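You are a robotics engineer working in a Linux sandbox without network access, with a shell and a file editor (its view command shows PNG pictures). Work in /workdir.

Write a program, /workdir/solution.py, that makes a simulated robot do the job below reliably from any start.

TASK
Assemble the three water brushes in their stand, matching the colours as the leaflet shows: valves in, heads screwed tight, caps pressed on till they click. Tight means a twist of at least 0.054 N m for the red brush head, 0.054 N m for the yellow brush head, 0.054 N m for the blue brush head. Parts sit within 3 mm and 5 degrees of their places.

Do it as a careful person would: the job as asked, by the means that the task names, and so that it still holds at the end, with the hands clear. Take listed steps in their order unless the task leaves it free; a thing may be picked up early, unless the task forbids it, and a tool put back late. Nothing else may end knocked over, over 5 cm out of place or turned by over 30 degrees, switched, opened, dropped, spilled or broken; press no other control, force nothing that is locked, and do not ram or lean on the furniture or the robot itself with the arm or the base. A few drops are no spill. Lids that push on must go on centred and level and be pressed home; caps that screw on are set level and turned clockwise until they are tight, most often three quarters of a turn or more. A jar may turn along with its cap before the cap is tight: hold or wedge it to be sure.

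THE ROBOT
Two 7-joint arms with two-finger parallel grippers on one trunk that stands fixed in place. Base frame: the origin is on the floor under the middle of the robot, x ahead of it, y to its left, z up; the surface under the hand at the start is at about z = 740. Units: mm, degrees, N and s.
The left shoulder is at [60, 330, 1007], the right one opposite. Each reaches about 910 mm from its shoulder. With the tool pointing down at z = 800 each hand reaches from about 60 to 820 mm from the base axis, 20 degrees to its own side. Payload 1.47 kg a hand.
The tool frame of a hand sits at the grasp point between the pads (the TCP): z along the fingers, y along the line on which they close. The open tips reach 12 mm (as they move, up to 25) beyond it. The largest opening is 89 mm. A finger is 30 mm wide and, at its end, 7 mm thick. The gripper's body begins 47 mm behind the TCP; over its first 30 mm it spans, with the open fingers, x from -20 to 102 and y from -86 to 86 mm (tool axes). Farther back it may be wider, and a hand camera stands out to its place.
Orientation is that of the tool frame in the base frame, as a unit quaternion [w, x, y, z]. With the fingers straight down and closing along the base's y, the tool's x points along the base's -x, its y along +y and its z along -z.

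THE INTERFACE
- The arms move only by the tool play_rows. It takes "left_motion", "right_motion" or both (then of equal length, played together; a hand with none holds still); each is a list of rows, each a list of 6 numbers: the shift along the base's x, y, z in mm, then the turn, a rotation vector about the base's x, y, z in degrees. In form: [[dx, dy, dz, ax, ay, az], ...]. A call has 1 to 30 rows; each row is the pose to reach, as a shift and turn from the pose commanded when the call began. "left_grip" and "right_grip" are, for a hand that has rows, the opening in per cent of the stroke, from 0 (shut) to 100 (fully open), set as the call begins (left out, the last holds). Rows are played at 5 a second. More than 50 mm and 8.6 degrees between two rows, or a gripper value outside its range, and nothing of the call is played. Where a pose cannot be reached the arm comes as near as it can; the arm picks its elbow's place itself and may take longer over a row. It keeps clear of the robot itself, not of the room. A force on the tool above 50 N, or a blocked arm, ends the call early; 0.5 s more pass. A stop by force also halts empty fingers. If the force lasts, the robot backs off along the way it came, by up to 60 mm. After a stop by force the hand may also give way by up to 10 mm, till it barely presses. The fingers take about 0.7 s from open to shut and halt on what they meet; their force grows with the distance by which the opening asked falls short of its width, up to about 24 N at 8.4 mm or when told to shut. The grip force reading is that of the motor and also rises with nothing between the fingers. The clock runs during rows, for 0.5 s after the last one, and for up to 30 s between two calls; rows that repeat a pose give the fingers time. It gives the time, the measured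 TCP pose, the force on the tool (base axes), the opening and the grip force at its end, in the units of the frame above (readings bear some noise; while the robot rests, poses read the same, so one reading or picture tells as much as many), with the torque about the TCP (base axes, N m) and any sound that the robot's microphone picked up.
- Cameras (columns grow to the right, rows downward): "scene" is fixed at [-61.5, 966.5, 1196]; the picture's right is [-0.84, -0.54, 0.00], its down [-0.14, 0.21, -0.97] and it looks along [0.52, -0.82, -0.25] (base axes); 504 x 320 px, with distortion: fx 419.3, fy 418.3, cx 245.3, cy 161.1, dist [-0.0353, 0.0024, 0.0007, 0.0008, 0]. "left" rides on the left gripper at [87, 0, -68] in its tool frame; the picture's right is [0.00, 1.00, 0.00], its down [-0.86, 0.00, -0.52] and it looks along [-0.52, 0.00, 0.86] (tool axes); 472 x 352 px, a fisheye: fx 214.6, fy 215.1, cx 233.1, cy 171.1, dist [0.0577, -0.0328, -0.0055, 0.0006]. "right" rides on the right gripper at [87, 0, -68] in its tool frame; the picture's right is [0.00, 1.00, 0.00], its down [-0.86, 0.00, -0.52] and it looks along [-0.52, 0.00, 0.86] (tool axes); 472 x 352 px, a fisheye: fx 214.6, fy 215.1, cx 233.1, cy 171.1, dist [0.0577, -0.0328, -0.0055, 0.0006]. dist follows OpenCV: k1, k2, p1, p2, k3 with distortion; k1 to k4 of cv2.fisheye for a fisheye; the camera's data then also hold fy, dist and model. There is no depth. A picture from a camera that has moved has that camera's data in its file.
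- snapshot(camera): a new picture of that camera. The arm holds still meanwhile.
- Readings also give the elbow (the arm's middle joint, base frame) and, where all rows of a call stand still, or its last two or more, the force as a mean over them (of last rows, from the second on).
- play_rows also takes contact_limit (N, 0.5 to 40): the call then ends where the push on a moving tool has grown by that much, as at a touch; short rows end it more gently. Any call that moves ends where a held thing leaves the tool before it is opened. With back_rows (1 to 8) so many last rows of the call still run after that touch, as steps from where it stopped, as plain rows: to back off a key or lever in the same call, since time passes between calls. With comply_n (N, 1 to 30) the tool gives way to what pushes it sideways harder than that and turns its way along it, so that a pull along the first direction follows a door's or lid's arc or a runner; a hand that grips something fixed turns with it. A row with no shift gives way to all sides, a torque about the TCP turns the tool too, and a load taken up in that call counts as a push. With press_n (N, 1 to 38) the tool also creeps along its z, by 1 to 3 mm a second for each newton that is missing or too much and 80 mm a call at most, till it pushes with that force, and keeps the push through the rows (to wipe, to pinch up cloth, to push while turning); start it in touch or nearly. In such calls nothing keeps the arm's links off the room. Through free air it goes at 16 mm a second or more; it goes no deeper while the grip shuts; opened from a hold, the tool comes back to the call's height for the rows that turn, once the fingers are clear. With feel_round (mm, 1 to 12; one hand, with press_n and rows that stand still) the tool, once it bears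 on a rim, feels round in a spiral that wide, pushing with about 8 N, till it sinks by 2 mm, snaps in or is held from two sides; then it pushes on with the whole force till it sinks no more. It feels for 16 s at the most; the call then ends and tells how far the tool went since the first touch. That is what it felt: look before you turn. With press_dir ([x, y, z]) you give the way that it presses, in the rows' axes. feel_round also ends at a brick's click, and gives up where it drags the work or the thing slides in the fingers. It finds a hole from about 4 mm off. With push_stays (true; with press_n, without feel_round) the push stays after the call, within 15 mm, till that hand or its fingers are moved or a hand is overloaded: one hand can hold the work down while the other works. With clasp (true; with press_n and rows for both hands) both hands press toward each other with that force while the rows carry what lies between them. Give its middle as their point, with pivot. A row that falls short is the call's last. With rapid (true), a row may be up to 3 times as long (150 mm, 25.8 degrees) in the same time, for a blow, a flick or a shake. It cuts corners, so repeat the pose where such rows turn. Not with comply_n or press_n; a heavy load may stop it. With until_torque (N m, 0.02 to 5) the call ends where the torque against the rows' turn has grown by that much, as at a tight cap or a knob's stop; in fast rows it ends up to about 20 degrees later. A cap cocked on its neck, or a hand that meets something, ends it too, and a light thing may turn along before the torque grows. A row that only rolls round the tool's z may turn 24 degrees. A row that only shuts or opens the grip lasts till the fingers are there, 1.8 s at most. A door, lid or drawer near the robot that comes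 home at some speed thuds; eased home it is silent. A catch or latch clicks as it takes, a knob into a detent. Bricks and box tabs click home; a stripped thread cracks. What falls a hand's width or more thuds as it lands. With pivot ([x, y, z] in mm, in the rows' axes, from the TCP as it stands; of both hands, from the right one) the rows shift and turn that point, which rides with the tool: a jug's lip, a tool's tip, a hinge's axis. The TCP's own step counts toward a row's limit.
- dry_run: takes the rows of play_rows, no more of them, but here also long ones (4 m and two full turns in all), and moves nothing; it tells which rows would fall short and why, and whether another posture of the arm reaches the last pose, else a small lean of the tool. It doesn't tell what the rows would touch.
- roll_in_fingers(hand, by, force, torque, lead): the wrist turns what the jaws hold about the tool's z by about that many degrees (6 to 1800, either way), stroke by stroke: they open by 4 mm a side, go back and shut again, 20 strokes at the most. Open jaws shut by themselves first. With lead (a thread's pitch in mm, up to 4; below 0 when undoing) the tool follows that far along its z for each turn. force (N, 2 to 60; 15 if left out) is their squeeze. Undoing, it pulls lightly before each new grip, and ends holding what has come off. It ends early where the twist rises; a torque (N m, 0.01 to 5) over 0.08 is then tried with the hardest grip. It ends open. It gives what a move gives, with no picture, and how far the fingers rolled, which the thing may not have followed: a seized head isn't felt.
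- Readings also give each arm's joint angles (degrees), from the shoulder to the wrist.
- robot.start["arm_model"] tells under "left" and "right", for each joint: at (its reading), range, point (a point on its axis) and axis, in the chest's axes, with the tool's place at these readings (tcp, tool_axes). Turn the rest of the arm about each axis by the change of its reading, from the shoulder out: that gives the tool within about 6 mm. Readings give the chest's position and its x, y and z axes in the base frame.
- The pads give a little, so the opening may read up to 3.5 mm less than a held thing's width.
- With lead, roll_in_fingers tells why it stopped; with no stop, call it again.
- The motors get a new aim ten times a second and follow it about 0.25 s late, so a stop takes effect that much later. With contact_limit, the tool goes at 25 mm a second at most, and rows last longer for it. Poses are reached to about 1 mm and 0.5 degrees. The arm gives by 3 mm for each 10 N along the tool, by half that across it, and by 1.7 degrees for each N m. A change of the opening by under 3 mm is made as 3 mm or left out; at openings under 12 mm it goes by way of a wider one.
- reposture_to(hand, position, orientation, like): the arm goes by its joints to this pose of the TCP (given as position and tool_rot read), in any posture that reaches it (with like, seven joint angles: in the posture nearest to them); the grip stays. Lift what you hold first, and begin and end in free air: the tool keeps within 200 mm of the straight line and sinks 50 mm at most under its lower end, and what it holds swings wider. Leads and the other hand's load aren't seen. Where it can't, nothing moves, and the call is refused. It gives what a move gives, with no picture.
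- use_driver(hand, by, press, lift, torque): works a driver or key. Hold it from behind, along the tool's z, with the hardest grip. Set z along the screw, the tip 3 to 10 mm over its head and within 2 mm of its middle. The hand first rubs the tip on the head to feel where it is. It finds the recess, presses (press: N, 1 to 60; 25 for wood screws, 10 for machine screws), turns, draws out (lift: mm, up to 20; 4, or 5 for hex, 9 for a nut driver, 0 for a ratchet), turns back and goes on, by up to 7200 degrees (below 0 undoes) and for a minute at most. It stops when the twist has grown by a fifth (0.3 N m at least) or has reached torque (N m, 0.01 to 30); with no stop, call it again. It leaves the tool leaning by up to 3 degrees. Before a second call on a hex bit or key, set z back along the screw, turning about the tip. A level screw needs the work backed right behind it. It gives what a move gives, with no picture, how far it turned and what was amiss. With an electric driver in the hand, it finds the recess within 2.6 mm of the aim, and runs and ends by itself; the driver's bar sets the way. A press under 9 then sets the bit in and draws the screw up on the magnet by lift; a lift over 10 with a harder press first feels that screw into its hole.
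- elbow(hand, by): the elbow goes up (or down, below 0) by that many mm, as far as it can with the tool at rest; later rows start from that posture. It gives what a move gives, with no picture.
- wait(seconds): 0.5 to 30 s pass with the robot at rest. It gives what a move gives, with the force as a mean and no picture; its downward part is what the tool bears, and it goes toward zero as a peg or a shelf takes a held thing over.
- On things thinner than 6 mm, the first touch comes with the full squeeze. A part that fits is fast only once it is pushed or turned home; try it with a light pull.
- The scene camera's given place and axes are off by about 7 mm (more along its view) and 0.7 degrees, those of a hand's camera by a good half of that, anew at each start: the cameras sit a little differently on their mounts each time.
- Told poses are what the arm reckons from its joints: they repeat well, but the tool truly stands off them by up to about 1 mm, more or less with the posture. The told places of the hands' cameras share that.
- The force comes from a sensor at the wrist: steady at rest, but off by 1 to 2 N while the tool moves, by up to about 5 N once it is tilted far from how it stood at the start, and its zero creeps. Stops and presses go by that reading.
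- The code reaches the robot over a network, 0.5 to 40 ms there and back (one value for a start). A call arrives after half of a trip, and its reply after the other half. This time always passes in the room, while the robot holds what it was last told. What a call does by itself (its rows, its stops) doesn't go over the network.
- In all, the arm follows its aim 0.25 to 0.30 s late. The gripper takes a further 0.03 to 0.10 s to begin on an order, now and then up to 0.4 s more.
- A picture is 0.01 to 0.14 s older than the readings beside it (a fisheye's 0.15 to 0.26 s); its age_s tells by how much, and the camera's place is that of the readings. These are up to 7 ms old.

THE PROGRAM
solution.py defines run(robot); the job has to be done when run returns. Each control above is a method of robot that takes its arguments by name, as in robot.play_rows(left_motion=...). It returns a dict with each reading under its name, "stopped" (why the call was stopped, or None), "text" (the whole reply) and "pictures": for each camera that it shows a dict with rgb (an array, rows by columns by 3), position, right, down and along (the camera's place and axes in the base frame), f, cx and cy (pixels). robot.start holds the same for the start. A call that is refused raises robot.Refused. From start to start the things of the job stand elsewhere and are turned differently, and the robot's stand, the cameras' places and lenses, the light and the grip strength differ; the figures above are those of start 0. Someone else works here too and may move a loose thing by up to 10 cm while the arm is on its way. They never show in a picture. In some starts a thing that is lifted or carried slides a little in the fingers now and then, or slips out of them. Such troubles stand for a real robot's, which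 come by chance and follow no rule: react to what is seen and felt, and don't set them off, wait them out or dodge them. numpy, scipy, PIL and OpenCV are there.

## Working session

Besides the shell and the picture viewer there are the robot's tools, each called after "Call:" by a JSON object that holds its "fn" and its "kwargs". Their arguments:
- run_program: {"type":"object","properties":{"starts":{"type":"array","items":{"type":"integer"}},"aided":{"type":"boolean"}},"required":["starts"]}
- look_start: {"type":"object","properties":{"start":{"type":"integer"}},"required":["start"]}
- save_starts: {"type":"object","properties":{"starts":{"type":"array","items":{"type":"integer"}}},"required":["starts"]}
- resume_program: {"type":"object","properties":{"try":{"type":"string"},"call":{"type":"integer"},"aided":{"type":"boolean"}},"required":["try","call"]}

Start 0 reads:
clock: 0.0
left_position: [359.2, 156.0, 1100.4]
left_tool_rot: [-0.002, -0.001, 1.0, -0.001]
left_wrist_force: [0.0, 0.0, 0.0]
left_torque: [0.0, 0.0, 0.0]
left_width: 88.8
left_grip_force: 0.0
left_joint angles: [60.6, -27.8, -22.7, 118.9, -10.2, 87.1, -139.1]
left_elbow: [31.9, 422.0, 1289.1]
right_position: [447.4, -224.7, 1081.4]
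right_tool_rot: [0.0, 0.0, 1.0, 0.0]
right_wrist_force: [0.0, 0.0, 0.0]
right_torque: [0.0, 0.0, 0.0]
right_width: 88.8
right_grip_force: 0.1
right_joint angles: [97.8, -40.8, -57.7, 111.4, -33.6, 92.8, -134.2]
right_elbow: [127.1, -493.1, 1247.0]
chest position: [-0.1, -0.0, 1006.9]
chest axes: [[1.0, 0.0004, 0.0], [-0.0004, 1.0, 0.0], [0.0, 0.0, 1.0]]
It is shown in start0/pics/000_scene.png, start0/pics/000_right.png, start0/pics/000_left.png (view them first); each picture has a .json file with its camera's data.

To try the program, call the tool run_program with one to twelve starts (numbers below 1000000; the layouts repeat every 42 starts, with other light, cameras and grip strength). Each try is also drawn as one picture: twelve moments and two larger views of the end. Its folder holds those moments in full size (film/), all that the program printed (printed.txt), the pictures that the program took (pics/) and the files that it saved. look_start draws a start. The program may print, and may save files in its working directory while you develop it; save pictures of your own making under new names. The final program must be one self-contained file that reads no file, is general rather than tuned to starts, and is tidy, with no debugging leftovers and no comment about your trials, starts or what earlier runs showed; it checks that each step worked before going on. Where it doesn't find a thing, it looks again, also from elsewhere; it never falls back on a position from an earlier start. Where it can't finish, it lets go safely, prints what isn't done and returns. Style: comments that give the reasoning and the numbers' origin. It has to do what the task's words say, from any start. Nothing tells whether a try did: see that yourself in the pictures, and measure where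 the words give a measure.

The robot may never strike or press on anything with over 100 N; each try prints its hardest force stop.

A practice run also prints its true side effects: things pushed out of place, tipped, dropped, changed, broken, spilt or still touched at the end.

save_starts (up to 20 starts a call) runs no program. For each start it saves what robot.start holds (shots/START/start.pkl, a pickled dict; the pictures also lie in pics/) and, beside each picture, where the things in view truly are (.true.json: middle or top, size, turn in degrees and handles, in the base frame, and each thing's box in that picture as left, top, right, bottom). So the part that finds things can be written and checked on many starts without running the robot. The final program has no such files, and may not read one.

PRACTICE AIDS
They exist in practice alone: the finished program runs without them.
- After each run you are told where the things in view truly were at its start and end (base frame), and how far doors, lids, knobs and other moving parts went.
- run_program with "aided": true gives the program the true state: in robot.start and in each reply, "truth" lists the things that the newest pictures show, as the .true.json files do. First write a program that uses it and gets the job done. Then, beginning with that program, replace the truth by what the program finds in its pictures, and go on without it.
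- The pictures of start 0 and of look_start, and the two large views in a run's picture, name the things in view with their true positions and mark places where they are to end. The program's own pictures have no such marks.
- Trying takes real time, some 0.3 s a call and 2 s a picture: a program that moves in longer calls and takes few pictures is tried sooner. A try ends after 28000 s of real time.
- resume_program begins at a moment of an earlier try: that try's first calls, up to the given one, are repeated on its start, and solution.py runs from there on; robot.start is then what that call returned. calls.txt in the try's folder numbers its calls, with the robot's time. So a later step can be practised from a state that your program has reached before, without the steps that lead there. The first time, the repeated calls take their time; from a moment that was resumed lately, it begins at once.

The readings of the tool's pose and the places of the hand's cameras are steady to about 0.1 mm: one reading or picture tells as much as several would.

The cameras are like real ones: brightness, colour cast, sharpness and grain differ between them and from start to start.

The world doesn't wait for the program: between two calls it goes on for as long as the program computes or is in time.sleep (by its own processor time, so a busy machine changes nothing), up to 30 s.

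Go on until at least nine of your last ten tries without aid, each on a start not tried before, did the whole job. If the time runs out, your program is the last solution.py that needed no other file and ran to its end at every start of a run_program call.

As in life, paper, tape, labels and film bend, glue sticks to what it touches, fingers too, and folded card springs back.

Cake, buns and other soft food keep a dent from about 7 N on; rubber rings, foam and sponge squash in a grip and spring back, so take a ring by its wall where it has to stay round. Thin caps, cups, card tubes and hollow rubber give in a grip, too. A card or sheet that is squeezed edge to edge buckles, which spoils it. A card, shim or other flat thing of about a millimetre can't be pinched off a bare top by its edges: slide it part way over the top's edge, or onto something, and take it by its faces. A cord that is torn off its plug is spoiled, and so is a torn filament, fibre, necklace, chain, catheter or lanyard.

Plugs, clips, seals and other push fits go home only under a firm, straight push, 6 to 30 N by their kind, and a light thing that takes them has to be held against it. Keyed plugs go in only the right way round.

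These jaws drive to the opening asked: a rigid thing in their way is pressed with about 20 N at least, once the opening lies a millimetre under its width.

```bash
cd /workdir; ls -laR . | head -50; for f in start0/pics/*.json; do echo $f; cat $f; echo; done; nproc; free -g; python3 -c "import cv2, scipy, numpy; print(cv2.__version__, scipy.__version__, numpy.__version__)"
```

```text
.:
total 16
drwxr-xr-x  4 agent agent 4096 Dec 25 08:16 .
drwxr-xr-x 22 root  root  4096 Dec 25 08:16 ..
drwxr-xr-x  2 agent agent 4096 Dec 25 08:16 pics
drwxr-xr-x  3 agent agent 4096 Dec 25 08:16 start0

./pics:
total 8
drwxr-xr-x 2 agent agent 4096 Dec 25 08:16 .
drwxr-xr-x 4 agent agent 4096 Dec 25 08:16 ..

./start0:
total 12
drwxr-xr-x 3 agent agent 4096 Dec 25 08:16 .
drwxr-xr-x 4 agent agent 4096 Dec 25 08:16 ..
drwxr-xr-x 2 agent agent 4096 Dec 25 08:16 pics

./start0/pics:
total 696
drwxr-xr-x 2 agent agent   4096 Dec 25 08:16 .
drwxr-xr-x 3 agent agent   4096 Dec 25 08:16 ..
-rw-r--r-- 1 agent agent    272 Jan  1  1970 000_left.json
-rw-r--r-- 1 agent agent 218201 Jan  1  1970 000_left.png
-rw-r--r-- 1 agent agent    270 Jan  1  1970 000_right.json
-rw-r--r-- 1 agent agent 220806 Jan  1  1970 000_right.png
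-rw-r--r-- 1 agent agent    273 Jan  1  1970 000_scene.json
-rw-r--r-- 1 agent agent 248249 Jan  1  1970 000_scene.png
start0/pics/000_left.json
{"position": [272.9, 155.8, 1168.0], "right": [-0.0005, 1.0, -0.0023], "down": [0.8578, 0.0016, 0.5139], "along": [0.5139, -0.0016, -0.8578], "f": 214.6, "cx": 233.1, "cy": 171.1, "fy": 215.1, "dist": [0.0577, -0.0328, -0.0055, 0.0006], "model": "fisheye", "age_s": 0.235}
start0/pics/000_right.json
{"position": [361.3, -225.5, 1150.1], "right": [0.0001, 1.0, -0.0002], "down": [0.8564, -0.0, 0.5164], "along": [0.5164, -0.0002, -0.8564], "f": 214.6, "cx": 233.1, "cy": 171.1, "fy": 215.1, "dist": [0.0577, -0.0328, -0.0055, 0.0006], "model": "fisheye", "age_s": 0.227}
start0/pics/000_scene.json
{"position": [-61.5, 966.5, 1196.0], "right": [-0.8428, -0.5382, 0.0], "down": [-0.1367, 0.214, -0.9672], "along": [0.5205, -0.8152, -0.254], "f": 419.3, "cx": 245.3, "cy": 161.1, "fy": 418.3, "dist": [-0.0353, 0.0024, 0.0007, 0.0008, 0], "model": "radial", "age_s": 0.018}
2
               total        used        free      shared  buff/cache   available
Mem:               3           0           3           0           0           3
Swap:              0           0           0
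4.12.0 1.16.1 2.3.5
```

View /workdir/start0/pics/000_scene.png

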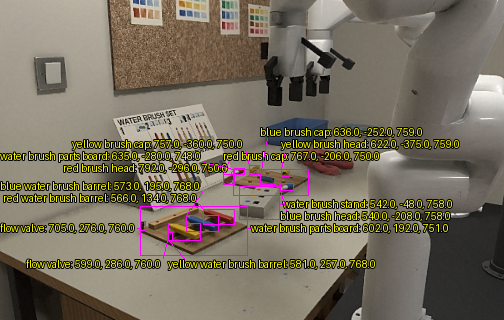

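View /workdir/start0/pics/000_right.png

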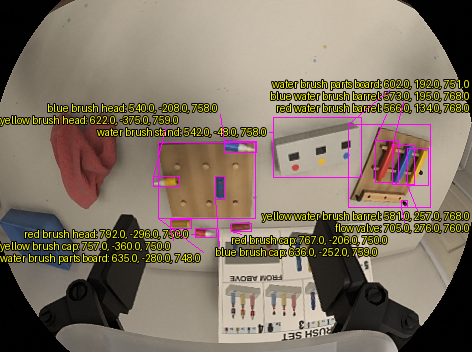

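View /workdir/start0/pics/000_left.png

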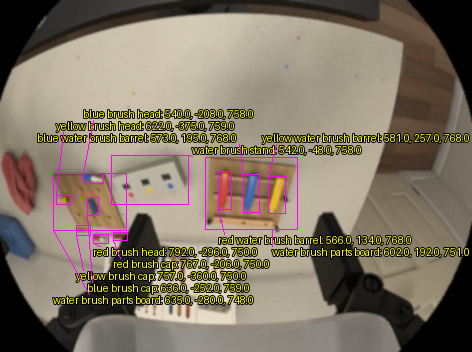

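Call:
{"fn": "save_starts", "kwargs": {"starts": [0,1,2,3,4,5,6,7,8,9,10,11,12,13,14,15,16,17,18,19]}}

```text
shots/0: start.pkl, pics/000_scene.true.json, pics/000_right.true.json, pics/000_left.true.json
shots/1: start.pkl, pics/000_scene.true.json, pics/000_right.true.json, pics/000_left.true.json
shots/2: start.pkl, pics/000_scene.true.json, pics/000_right.true.json, pics/000_left.true.json
shots/3: start.pkl, pics/000_scene.true.json, pics/000_right.true.json, pics/000_left.true.json
shots/4: start.pkl, pics/000_scene.true.json, pics/000_right.true.json, pics/000_left.true.json
shots/5: start.pkl, pics/000_scene.true.json, pics/000_right.true.json, pics/000_left.true.json
shots/6: start.pkl, pics/000_scene.true.json, pics/000_right.true.json, pics/000_left.true.json
shots/7: start.pkl, pics/000_scene.true.json, pics/000_right.true.json, pics/000_left.true.json
shots/8: start.pkl, pics/000_scene.true.json, pics/000_right.true.json, pics/000_left.true.json
shots/9: start.pkl, pics/000_scene.true.json, pics/000_right.true.json, pics/000_left.true.json
shots/10: start.pkl, pics/000_scene.true.json, pics/000_right.true.json, pics/000_left.true.json
shots/11: start.pkl, pics/000_scene.true.json, pics/000_right.true.json, pics/000_left.true.json
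shots/12: start.pkl, pics/000_scene.true.json, pics/000_right.true.json, pics/000_left.true.json
shots/13: start.pkl, pics/000_scene.true.json, pics/000_right.true.json, pics/000_left.true.json
shots/14: start.pkl, pics/000_scene.true.json, pics/000_right.true.json, pics/000_left.true.json
shots/15: start.pkl, pics/000_scene.true.json, pics/000_right.true.json, pics/000_left.true.json
shots/16: start.pkl, pics/000_scene.true.json, pics/000_right.true.json, pics/000_left.true.json
shots/17: start.pkl, pics/000_scene.true.json, pics/000_right.true.json, pics/000_left.true.json
shots/18: start.pkl, pics/000_scene.true.json, pics/000_right.true.json, pics/000_left.true.json
shots/19: start.pkl, pics/000_scene.true.json, pics/000_right.true.json, pics/000_left.true.json
```

Call:
{"fn": "look_start", "kwargs": {"start": 1}}

```text
clock: 0.0
left_position: [383.4, 258.8, 1098.3]
left_tool_rot: [0.0, 0.0, 1.0, 0.001]
left_wrist_force: [0.0, 0.0, 0.0]
left_torque: [0.0, 0.0, 0.0]
left_width: 88.8
left_grip_force: 0.1
left_joint angles: [34.0, -29.4, -15.7, 121.7, -7.7, 86.9, -159.4]
left_elbow: [-14.8, 398.0, 1286.9]
right_position: [378.2, -573.5, 1091.3]
right_tool_rot: [0.0, 0.0, 1.0, 0.0]
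right_wrist_force: [0.0, 0.0, 0.0]
right_torque: [0.0, 0.0, 0.0]
right_width: 88.8
right_grip_force: 0.1
right_joint angles: [-48.4, -15.2, 9.3, 112.0, 2.5, 83.0, 140.3]
right_elbow: [48.9, -304.0, 1303.0]
chest position: [0.1, 0.0, 1007.0]
chest axes: [[1.0, 0.0004, 0.0], [-0.0004, 1.0, 0.0], [0.0, 0.0, 1.0]]
pictures: runs/002_start1/pics/000_scene.png, runs/002_start1/pics/000_right.png, runs/002_start1/pics/000_left.png
```

```bash
cd /workdir; ls shots/0 shots/0/pics; cat shots/0/pics/000_right.true.json; echo; cat shots/0/pics/000_left.true.json; echo; cat shots/0/pics/000_scene.true.json; python3 -c "
import pickle
d=pickle.load(open('shots/0/start.pkl','rb'))
for k,v in d.items():
    if k!='pictures': print(k, v)
for k,v in d['pictures'].items():
    print(k,{a:(b if a!='rgb' else b.shape) for a,b in v.items()})
"
```

```text
shots/0:
pics
start.pkl

shots/0/pics:
000_left.json
000_left.png
000_left.true.json
000_right.json
000_right.png
000_right.true.json
000_scene.json
000_scene.png
000_scene.true.json
{"time_s": 0.0, "things": [{"name": "water brush stand", "centre": [542.0, -48.0, 758.0], "size": [176.0, 72.0, 36.0], "yaw": 104.0, "tilt": 0, "foot_top_z": [740.0, 776.0], "box": [273, 117, 361, 177]}, {"name": "red water brush barrel", "centre": [566.0, 134.0, 768.0], "size": [20.0, 15.0, 102.0], "yaw": -97.0, "tilt": 90, "foot_top_z": [761.0, 776.0], "box": [375, 140, 398, 182]}, {"name": "yellow water brush barrel", "centre": [581.0, 257.0, 768.0], "size": [20.0, 15.0, 102.0], "yaw": -97.0, "tilt": 90, "foot_top_z": [761.0, 776.0], "box": [407, 148, 428, 185]}, {"name": "flow valve", "centre": [705.0, 276.0, 760.0], "size": [12.0, 12.0, 22.0], "yaw": -31.0, "tilt": 0, "foot_top_z": [749.0, 771.0], "box": [401, 200, 407, 207]}, {"name": "blue water brush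 barrel", "centre": [573.0, 195.0, 768.0], "size": [20.0, 15.0, 102.0], "yaw": -97.0, "tilt": 90, "foot_top_z": [761.0, 776.0], "box": [392, 145, 414, 184]}, {"name": "flow valve", "centre": [599.0, 286.0, 760.0], "size": [12.0, 12.0, 22.0], "yaw": 6.0, "tilt": 0, "foot_top_z": [749.0, 771.0]}, {"name": "red brush head", "centre": [792.0, -296.0, 750.0], "size": [20.0, 20.0, 58.0], "yaw": 172.0, "tilt": 90, "foot_top_z": [739.0, 761.0], "box": [195, 228, 216, 237]}, {"name": "red brush cap", "centre": [767.0, -206.0, 750.0], "size": [20.0, 20.0, 49.0], "yaw": 8.0, "tilt": 90, "foot_top_z": [736.0, 763.0], "box": [231, 223, 251, 231]}, {"name": "yellow brush head", "centre": [622.0, -375.0, 759.0], "size": [20.0, 20.0, 60.0], "yaw": -170.0, "tilt": 90, "foot_top_z": [746.0, 772.0], "box": [153, 176, 179, 186]}, {"name": "yellow brush cap", "centre": [757.0, -360.0, 750.0], "size": [20.0, 20.0, 49.0], "yaw": 3.0, "tilt": 90, "foot_top_z": [738.0, 761.0], "box": [170, 219, 191, 228]}, {"name": "blue brush head", "centre": [540.0, -208.0, 758.0], "size": [20.0, 20.0, 63.0], "yaw": -10.0, "tilt": 90, "foot_top_z": [746.0, 770.0], "box": [224, 141, 256, 152]}, {"name": "blue brush cap", "centre": [636.0, -252.0, 759.0], "size": [20.0, 20.0, 49.0], "yaw": 88.0, "tilt": 90, "foot_top_z": [748.0, 770.0], "box": [215, 176, 224, 199]}, {"name": "water brush parts board", "centre": [635.0, -280.0, 748.0], "size": [200.0, 200.0, 17.0], "yaw": -90.0, "tilt": 0, "foot_top_z": [740.0, 757.0], "box": [158, 142, 255, 218]}, {"name": "water brush parts board", "centre": [602.0, 192.0, 751.0], "size": [200.0, 200.0, 23.0], "yaw": -97.0, "tilt": 0, "foot_top_z": [740.0, 763.0], "box": [348, 124, 430, 207]}]}
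{"time_s": 0.0, "things": [{"name": "water brush stand", "centre": [542.0, -48.0, 758.0], "size": [176.0, 72.0, 36.0], "yaw": 104.0, "tilt": 0, "foot_top_z": [740.0, 776.0], "box": [111, 155, 188, 204]}, {"name": "red water brush barrel", "centre": [566.0, 134.0, 768.0], "size": [20.0, 15.0, 102.0], "yaw": -97.0, "tilt": 90, "foot_top_z": [761.0, 776.0], "box": [218, 171, 231, 209]}, {"name": "yellow water brush barrel", "centre": [581.0, 257.0, 768.0], "size": [20.0, 15.0, 102.0], "yaw": -97.0, "tilt": 90, "foot_top_z": [761.0, 776.0], "box": [268, 176, 285, 213]}, {"name": "flow valve", "centre": [705.0, 276.0, 760.0], "size": [12.0, 12.0, 22.0], "yaw": -31.0, "tilt": 0, "foot_top_z": [749.0, 771.0]}, {"name": "blue water brush barrel", "centre": [573.0, 195.0, 768.0], "size": [20.0, 15.0, 102.0], "yaw": -97.0, "tilt": 90, "foot_top_z": [761.0, 776.0], "box": [243, 174, 259, 212]}, {"name": "flow valve", "centre": [599.0, 286.0, 760.0], "size": [12.0, 12.0, 22.0], "yaw": 6.0, "tilt": 0, "foot_top_z": [749.0, 771.0]}, {"name": "red brush head", "centre": [792.0, -296.0, 750.0], "size": [20.0, 20.0, 58.0], "yaw": 172.0, "tilt": 90, "foot_top_z": [739.0, 761.0], "box": [93, 234, 108, 243]}, {"name": "red brush cap", "centre": [767.0, -206.0, 750.0], "size": [20.0, 20.0, 49.0], "yaw": 8.0, "tilt": 90, "foot_top_z": [736.0, 763.0], "box": [113, 232, 127, 240]}, {"name": "yellow brush head", "centre": [622.0, -375.0, 759.0], "size": [20.0, 20.0, 60.0], "yaw": -170.0, "tilt": 90, "foot_top_z": [746.0, 772.0], "box": [56, 195, 70, 204]}, {"name": "yellow brush cap", "centre": [757.0, -360.0, 750.0], "size": [20.0, 20.0, 49.0], "yaw": 3.0, "tilt": 90, "foot_top_z": [738.0, 761.0], "box": [76, 225, 90, 235]}, {"name": "blue brush head", "centre": [540.0, -208.0, 758.0], "size":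 [20.0, 20.0, 63.0], "yaw": -10.0, "tilt": 90, "foot_top_z": [746.0, 770.0], "box": [83, 173, 103, 183]}, {"name": "blue brush cap", "centre": [636.0, -252.0, 759.0], "size": [20.0, 20.0, 49.0], "yaw": 88.0, "tilt": 90, "foot_top_z": [748.0, 770.0], "box": [87, 197, 98, 215]}, {"name": "water brush parts board", "centre": [635.0, -280.0, 748.0], "size": [200.0, 200.0, 17.0], "yaw": -90.0, "tilt": 0, "foot_top_z": [740.0, 757.0], "box": [53, 173, 126, 230]}, {"name": "water brush parts board", "centre": [602.0, 192.0, 751.0], "size": [200.0, 200.0, 23.0], "yaw": -97.0, "tilt": 0, "foot_top_z": [740.0, 763.0], "box": [205, 157, 297, 229]}]}
{"time_s": 0.0, "things": [{"name": "water brush stand", "centre": [542.0, -48.0, 758.0], "size": [176.0, 72.0, 36.0], "yaw": 104.0, "tilt": 0, "foot_top_z": [740.0, 776.0], "box": [239, 186, 279, 219]}, {"name": "red water brush barrel", "centre": [566.0, 134.0, 768.0], "size": [20.0, 15.0, 102.0], "yaw": -97.0, "tilt": 90, "foot_top_z": [761.0, 776.0], "box": [203, 209, 234, 224]}, {"name": "yellow water brush barrel", "centre": [581.0, 257.0, 768.0], "size": [20.0, 15.0, 102.0], "yaw": -97.0, "tilt": 90, "foot_top_z": [761.0, 776.0], "box": [168, 223, 200, 240]}, {"name": "flow valve", "centre": [705.0, 276.0, 760.0], "size": [12.0, 12.0, 22.0], "yaw": -31.0, "tilt": 0, "foot_top_z": [749.0, 771.0], "box": [140, 221, 145, 230]}, {"name": "blue water brush barrel", "centre": [573.0, 195.0, 768.0], "size": [20.0, 15.0, 102.0], "yaw": -97.0, "tilt": 90, "foot_top_z": [761.0, 776.0], "box": [186, 215, 218, 231]}, {"name": "flow valve", "centre": [599.0, 286.0, 760.0], "size": [12.0, 12.0, 22.0], "yaw": 6.0, "tilt": 0, "foot_top_z": [749.0, 771.0], "box": [167, 232, 172, 240]}, {"name": "red brush head", "centre": [792.0, -296.0, 750.0],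 "size": [20.0, 20.0, 58.0], "yaw": 172.0, "tilt": 90, "foot_top_z": [739.0, 761.0], "box": [234, 168, 244, 174]}, {"name": "red brush cap", "centre": [767.0, -206.0, 750.0], "size": [20.0, 20.0, 49.0], "yaw": 8.0, "tilt": 90, "foot_top_z": [736.0, 763.0], "box": [223, 174, 234, 184]}, {"name": "yellow brush head", "centre": [622.0, -375.0, 759.0], "size": [20.0, 20.0, 60.0], "yaw": -170.0, "tilt": 90, "foot_top_z": [746.0, 772.0], "box": [281, 169, 289, 176]}, {"name": "yellow brush cap", "centre": [757.0, -360.0, 750.0], "size": [20.0, 20.0, 49.0], "yaw": 3.0, "tilt": 90, "foot_top_z": [738.0, 761.0], "box": [249, 165, 259, 174]}, {"name": "blue brush head", "centre": [540.0, -208.0, 758.0], "size": [20.0, 20.0, 63.0], "yaw": -10.0, "tilt": 90, "foot_top_z": [746.0, 770.0], "box": [280, 183, 293, 190]}, {"name": "blue brush cap", "centre": [636.0, -252.0, 759.0], "size": [20.0, 20.0, 49.0], "yaw": 88.0, "tilt": 90, "foot_top_z": [748.0, 770.0], "box": [260, 175, 275, 184]}, {"name": "water brush parts board", "centre": [635.0, -280.0, 748.0], "size": [200.0, 200.0, 17.0], "yaw": -90.0, "tilt": 0, "foot_top_z": [740.0, 757.0], "box": [233, 169, 308, 195]}, {"name": "water brush parts board", "centre": [602.0, 192.0, 751.0], "size": [200.0, 200.0, 23.0], "yaw": -97.0, "tilt": 0, "foot_top_z": [740.0, 763.0], "box": [140, 206, 247, 255]}]}stopped None
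text clock: 0.0
left_position: [359.2, 156.0, 1100.4]
left_tool_rot: [-0.002, -0.001, 1.0, -0.001]
left_wrist_force: [0.0, 0.0, 0.0]
left_torque: [0.0, 0.0, 0.0]
left_width: 88.8
left_grip_force: 0.0
left_joint angles: [60.6, -27.8, -22.7, 118.9, -10.2, 87.1, -139.1]
left_elbow: [31.9, 422.0, 1289.1]
right_position: [447.4, -224.7, 1081.4]
right_tool_rot: [0.0, 0.0, 1.0, 0.0]
right_wrist_force: [0.0, 0.0, 0.0]
right_torque: [0.0, 0.0, 0.0]
right_width: 88.8
right_grip_force: 0.1
right_joint angles: [97.8, -40.8, -57.7, 111.4, -33.6, 92.8, -134.2]
right_elbow: [127.1, -493.1, 1247.0]
chest position: [-0.1, -0.0, 1006.9]
chest axes: [[1.0, 0.0004, 0.0], [-0.0004, 1.0, 0.0], [0.0, 0.0, 1.0]]
clock 0.0
left_position [359.2, 156.0, 1100.4]
left_tool_rot [-0.002, -0.001, 1.0, -0.001]
left_wrist_force [0.0, 0.0, 0.0]
left_torque [0.0, 0.0, 0.0]
left_width 88.8
left_grip_force 0.0
left_joint angles [60.6, -27.8, -22.7, 118.9, -10.2, 87.1, -139.1]
left_elbow [31.9, 422.0, 1289.1]
right_position [447.4, -224.7, 1081.4]
right_tool_rot [0.0, 0.0, 1.0, 0.0]
right_wrist_force [0.0, 0.0, 0.0]
right_torque [0.0, 0.0, 0.0]
right_width 88.8
right_grip_force 0.1
right_joint angles [97.8, -40.8, -57.7, 111.4, -33.6, 92.8, -134.2]
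right_elbow [127.1, -493.1, 1247.0]
chest position [-0.1, -0.0, 1006.9]
chest axes [[1.0, 0.0004, 0.0], [-0.0004, 1.0, 0.0], [0.0, 0.0, 1.0]]
arm_model {'left': {'at': [60.64, -27.79, -22.72, 118.91, -10.21, 87.14, -139.13], 'range': [[-175.0, 175.0], [-116.0, 118.0], [-175.0, 175.0], [-3.0, 181.0], [-175.0, 175.0], [-95.0, 178.0], [-175.0, 175.0]], 'point': [[60.0, 330.0, 0.0], [60.0, 330.0, 0.0], [-7.0, 449.1, 259.2], [31.7, 421.7, 281.8], [302.5, 205.9, 340.4], [302.5, 205.9, 340.4], [359.7, 156.1, 243.3]], 'axis': [[0.0, 0.0, -1.0], [0.8715, 0.4903, 0.0], [0.2286, -0.4064, -0.8847], [0.6364, 0.75, -0.1801], [-0.7554, 0.6533, 0.0512], [0.654, 0.7565, -0.003], [0.0029, 0.0015, 1.0]], 'slides': [False, False, False, False, False, False, False], 'tcp': [359.3, 155.9, 93.5], 'tool_axes': [[-1.0, -0.0005, 0.0029], [-0.0005, 1.0, -0.0015], [-0.0029, -0.0015, -1.0]]}, 'right': {'at': [97.81, -40.8, -57.72, 111.41, -33.57, 92.78, -134.18], 'range': [[-175.0, 175.0], [-116.0, 118.0], [-175.0, 175.0], [-3.0, 181.0], [-175.0, 175.0], [-95.0, 178.0], [-175.0, 175.0]], 'point': [[60.0, -330.0, 0.0], [60.0, -330.0, 0.0], [86.0, -519.7, 221.8], [127.1, -492.6, 240.1], [394.1, -279.5, 321.2], [394.1, -279.5, 321.2], [447.1, -225.0, 224.3]], 'axis': [[0.0, 0.0, 1.0], [-0.9907, -0.136, 0.0], [0.0889, -0.6474, 0.7569], [-0.6161, 0.5614, 0.5525], [0.6963, 0.7162, 0.0486], [-0.717, 0.6971, 0.0003], [-0.0001, 0.0003, -1.0]], 'slides': [False, False, False, False, False, False, False], 'tcp': [447.1, -224.9, 74.5], 'tool_axes': [[-1.0, 0.0002, 0.0001], [0.0002, 1.0, 0.0003], [-0.0001, 0.0003, -1.0]]}}
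scene {'position': array([ -61.5,  966.5, 1196. ]), 'right': array([-0.8428, -0.5382,  0.    ]), 'down': array([-0.1367,  0.214 , -0.9672]), 'along': array([ 0.5205, -0.8152, -0.254 ]), 'f': 419.3, 'cx': 245.3, 'cy': 161.1, 'fy': 418.3, 'dist': array([-0.0353,  0.0024,  0.0007,  0.0008,  0.    ]), 'model': 'radial', 'age_s': 0.018, 'rgb': (320, 504, 3)}
right {'position': array([ 361.3, -225.5, 1150.1]), 'right': array([ 1.e-04,  1.e+00, -2.e-04]), 'down': array([ 0.8564, -0.    ,  0.5164]), 'along': array([ 5.164e-01, -2.000e-04, -8.564e-01]), 'f': 214.6, 'cx': 233.1, 'cy': 171.1, 'fy': 215.1, 'dist': array([ 0.0577, -0.0328, -0.0055,  0.0006]), 'model': 'fisheye', 'age_s': 0.227, 'rgb': (352, 472, 3)}
left {'position': array([ 272.9,  155.8, 1168. ]), 'right': array([-5.0e-04,  1.0e+00, -2.3e-03]), 'down': array([0.8578, 0.0016, 0.5139]), 'along': array([ 0.5139, -0.0016, -0.8578]), 'f': 214.6, 'cx': 233.1, 'cy': 171.1, 'fy': 215.1, 'dist': array([ 0.0577, -0.0328, -0.0055,  0.0006]), 'model': 'fisheye', 'age_s': 0.235, 'rgb': (352, 472, 3)}
```

```bash
cd /workdir; mkdir -p v tools; cat > tools/up.py <<'E'
import sys,cv2
# up.py in out scale [x0 y0 x1 y1]
a=cv2.imread(sys.argv[1]); s=float(sys.argv[3])
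if len(sys.argv)>4:
    x0,y0,x1,y1=map(int,sys.argv[4:8]); a=a[y0:y1,x0:x1]
cv2.imwrite(sys.argv[2],cv2.resize(a,None,fx=s,fy=s,interpolation=cv2.INTER_CUBIC))
E
python3 tools/up.py shots/0/pics/000_right.png v/a.png 3; python3 tools/up.py shots/0/pics/000_scene.png v/b.png 5 90 90 360 280; python3 tools/up.py shots/0/pics/000_left.png v/c.png 3
```

```text
(no output)
```

View /workdir/v/a.png

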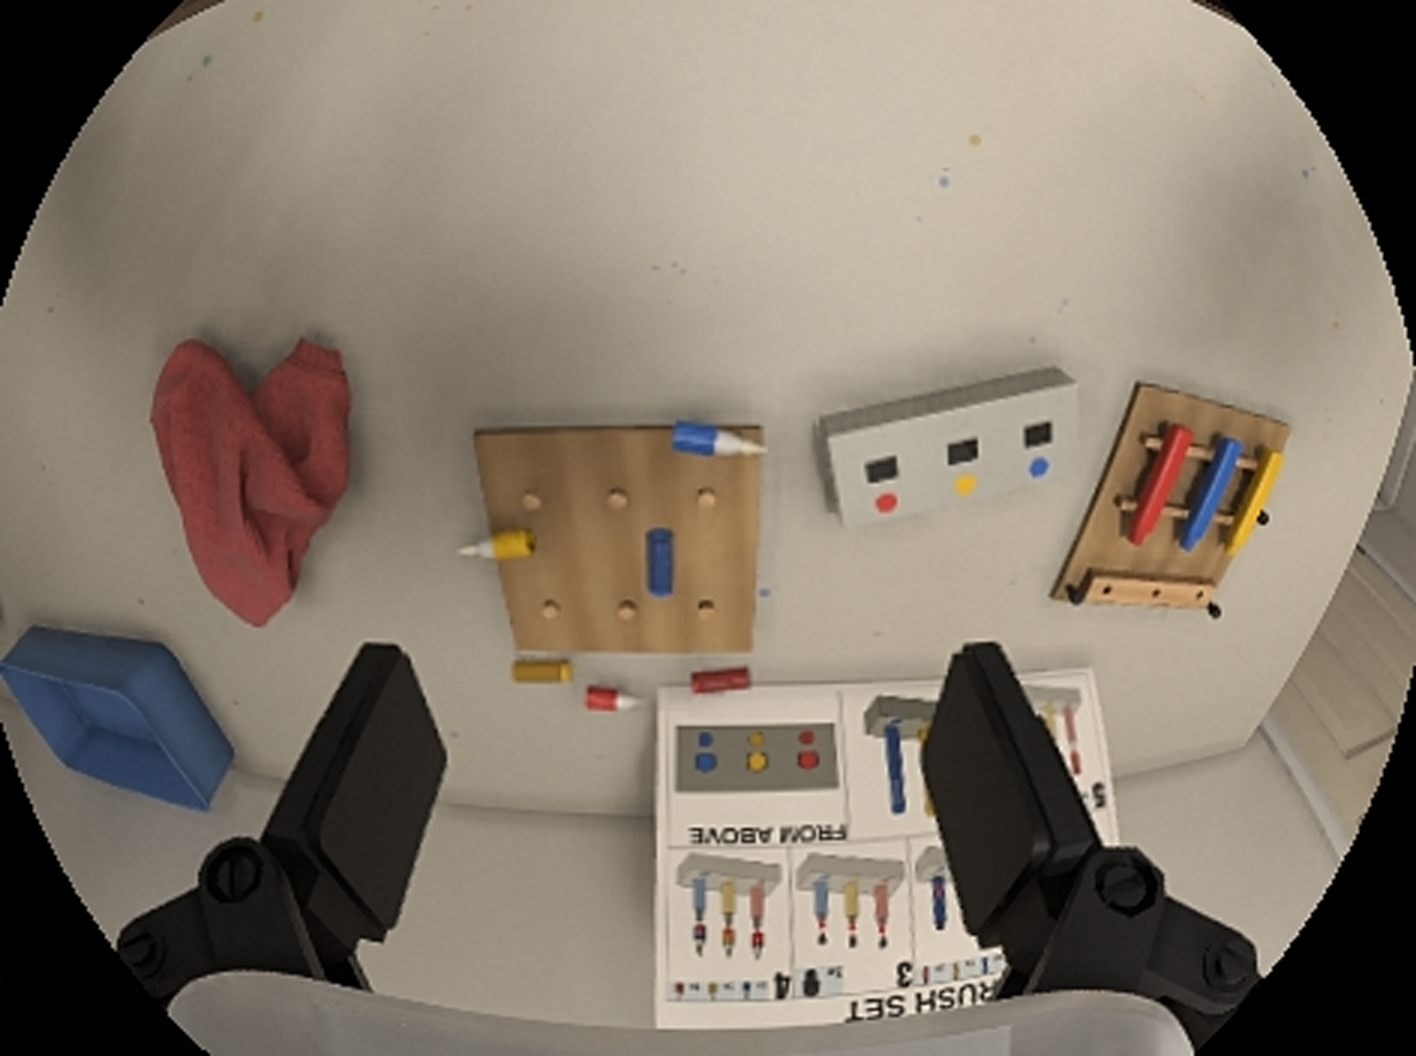

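View /workdir/v/b.png

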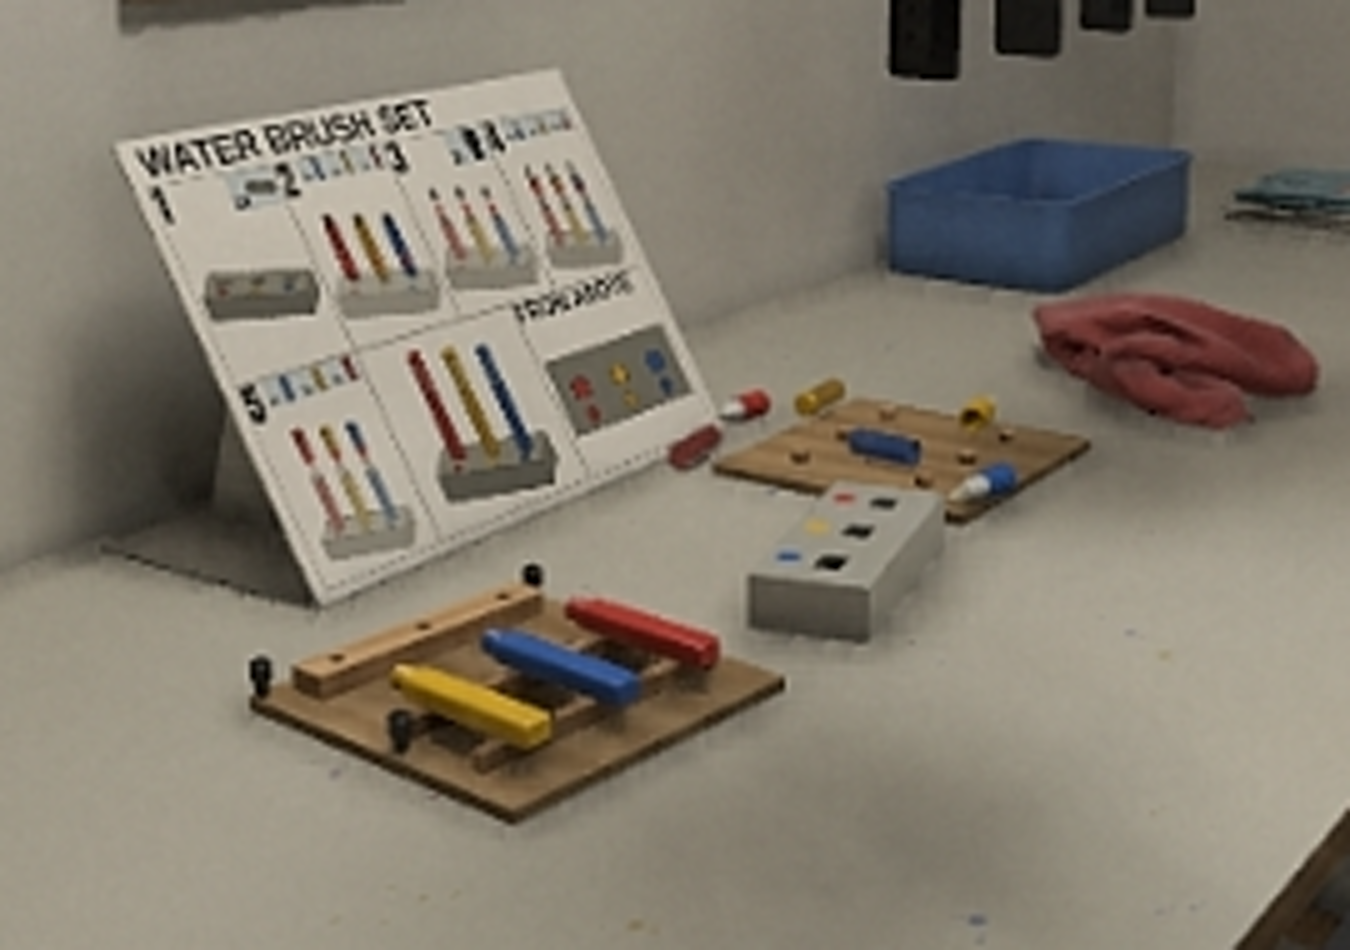

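View /workdir/v/c.png

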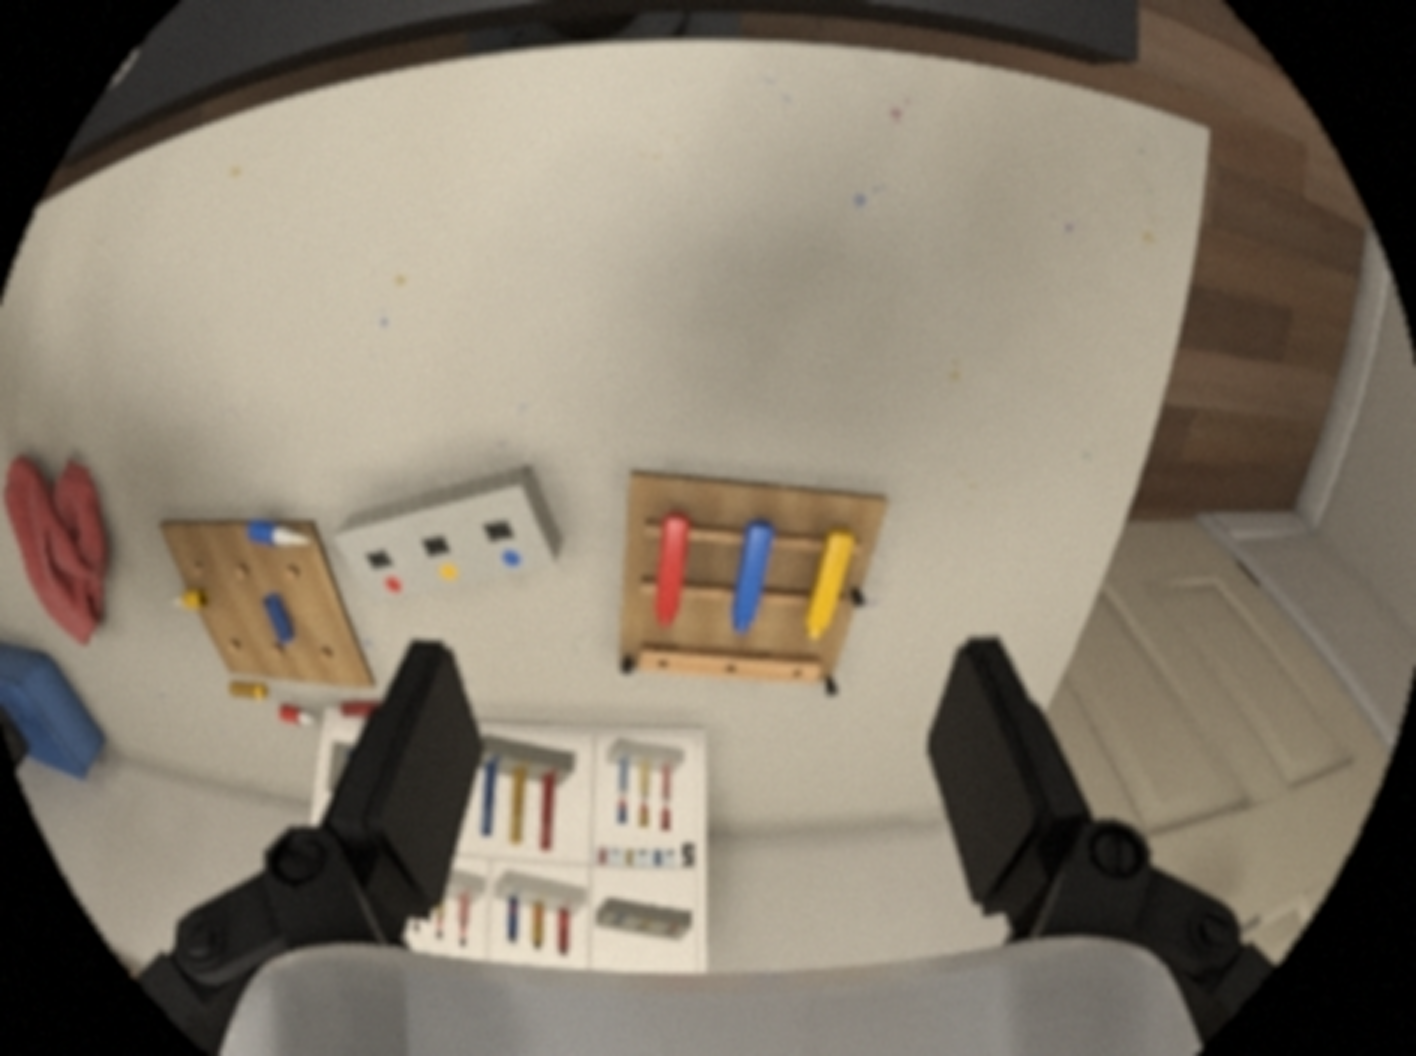

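Call:
{"fn": "save_starts", "kwargs": {"starts": [20,21,22,23,24,25,26,27,28,29,30,31,32,33,34,35,36,37,38,39]}}

```text
shots/20: start.pkl, pics/000_scene.true.json, pics/000_right.true.json, pics/000_left.true.json
shots/21: start.pkl, pics/000_scene.true.json, pics/000_right.true.json, pics/000_left.true.json
shots/22: start.pkl, pics/000_scene.true.json, pics/000_right.true.json, pics/000_left.true.json
shots/23: start.pkl, pics/000_scene.true.json, pics/000_right.true.json, pics/000_left.true.json
shots/24: start.pkl, pics/000_scene.true.json, pics/000_right.true.json, pics/000_left.true.json
shots/25: start.pkl, pics/000_scene.true.json, pics/000_right.true.json, pics/000_left.true.json
shots/26: start.pkl, pics/000_scene.true.json, pics/000_right.true.json, pics/000_left.true.json
shots/27: start.pkl, pics/000_scene.true.json, pics/000_right.true.json, pics/000_left.true.json
shots/28: start.pkl, pics/000_scene.true.json, pics/000_right.true.json, pics/000_left.true.json
shots/29: start.pkl, pics/000_scene.true.json, pics/000_right.true.json, pics/000_left.true.json
shots/30: start.pkl, pics/000_scene.true.json, pics/000_right.true.json, pics/000_left.true.json
shots/31: start.pkl, pics/000_scene.true.json, pics/000_right.true.json, pics/000_left.true.json
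shots/32: start.pkl, pics/000_scene.true.json, pics/000_right.true.json, pics/000_left.true.json
shots/33: start.pkl, pics/000_scene.true.json, pics/000_right.true.json, pics/000_left.true.json
shots/34: start.pkl, pics/000_scene.true.json, pics/000_right.true.json, pics/000_left.true.json
shots/35: start.pkl, pics/000_scene.true.json, pics/000_right.true.json, pics/000_left.true.json
shots/36: start.pkl, pics/000_scene.true.json, pics/000_right.true.json, pics/000_left.true.json
shots/37: start.pkl, pics/000_scene.true.json, pics/000_right.true.json, pics/000_left.true.json
shots/38: start.pkl, pics/000_scene.true.json, pics/000_right.true.json, pics/000_left.true.json
shots/39: start.pkl, pics/000_scene.true.json, pics/000_right.true.json, pics/000_left.true.json
```

Call:
{"fn": "save_starts", "kwargs": {"starts": [40,41,42,43,84,85]}}

```text
shots/40: start.pkl, pics/000_scene.true.json, pics/000_right.true.json, pics/000_left.true.json
shots/41: start.pkl, pics/000_scene.true.json, pics/000_right.true.json, pics/000_left.true.json
shots/42: start.pkl, pics/000_scene.true.json, pics/000_right.true.json, pics/000_left.true.json
shots/43: start.pkl, pics/000_scene.true.json, pics/000_right.true.json, pics/000_left.true.json
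shots/84: start.pkl, pics/000_scene.true.json, pics/000_right.true.json, pics/000_left.true.json
shots/85: start.pkl, pics/000_scene.true.json, pics/000_right.true.json, pics/000_left.true.json
```

```bash
cd /workdir; cat > tools/truth.py <<'E'
import json,pickle,sys
def things(s):
    out={}
    for c in ['scene','left','right']:
        for t in json.load(open(f'/workdir/shots/{s}/pics/000_{c}.true.json'))['things']:
            out[(t['name'],tuple(t['centre']))]=t
    return sorted(out.values(),key=lambda t:t['name'])
if __name__=='__main__':
    for s in map(int,sys.argv[1:]):
        d=pickle.load(open(f'/workdir/shots/{s}/start.pkl','rb'))
        print('START',s,d['left_position'],d['right_position'],d['chest position'])
        for t in things(s):
            print('   ',t['name'].ljust(28),t['centre'],t['size'],t['yaw'],t['tilt'],t['foot_top_z'],{k:v for k,v in t.items() if k not in('name','centre','size','yaw','tilt','foot_top_z','box')} or '')
E
python3 tools/truth.py 1 2 3 4 5 42
```

```text
START 1 [383.4, 258.8, 1098.3] [378.2, -573.5, 1091.3] [0.1, 0.0, 1007.0]
    blue brush cap               [639.0, -200.0, 759.0] [20.0, 20.0, 49.0] 114.0 90 [749.0, 769.0] 
    blue brush head              [751.0, -188.0, 749.0] [20.0, 20.0, 63.0] 1.0 90 [737.0, 761.0] 
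    blue water brush barrel      [608.0, 278.0, 768.0] [20.0, 15.0, 102.0] -88.0 90 [761.0, 776.0] 
    flow valve                   [697.0, 388.0, 751.0] [12.0, 12.0, 22.0] 130.0 0 [740.0, 762.0] 
    flow valve                   [729.0, 186.0, 760.0] [12.0, 12.0, 22.0] 179.0 0 [749.0, 771.0] 
    flow valve                   [667.0, 182.0, 760.0] [12.0, 12.0, 22.0] -101.0 0 [749.0, 771.0] 
    red brush cap                [679.0, -341.0, 750.0] [20.0, 20.0, 49.0] 95.0 90 [738.0, 762.0] 
    red brush head               [575.0, -238.0, 778.0] [20.0, 20.0, 58.0] 36.0 0 [749.0, 806.0] Traceback (most recent call last):
  File "/workdir/tools/truth.py", line 13, in <module>
    print('   ',t['name'].ljust(28),t['centre'],t['size'],t['yaw'],t['tilt'],t['foot_top_z'],{k:v for k,v in t.items() if k not in('name','centre','size','yaw','tilt','foot_top_z','box')} or '')
                                                ~^^^^^^^^
KeyError: 'size'
```

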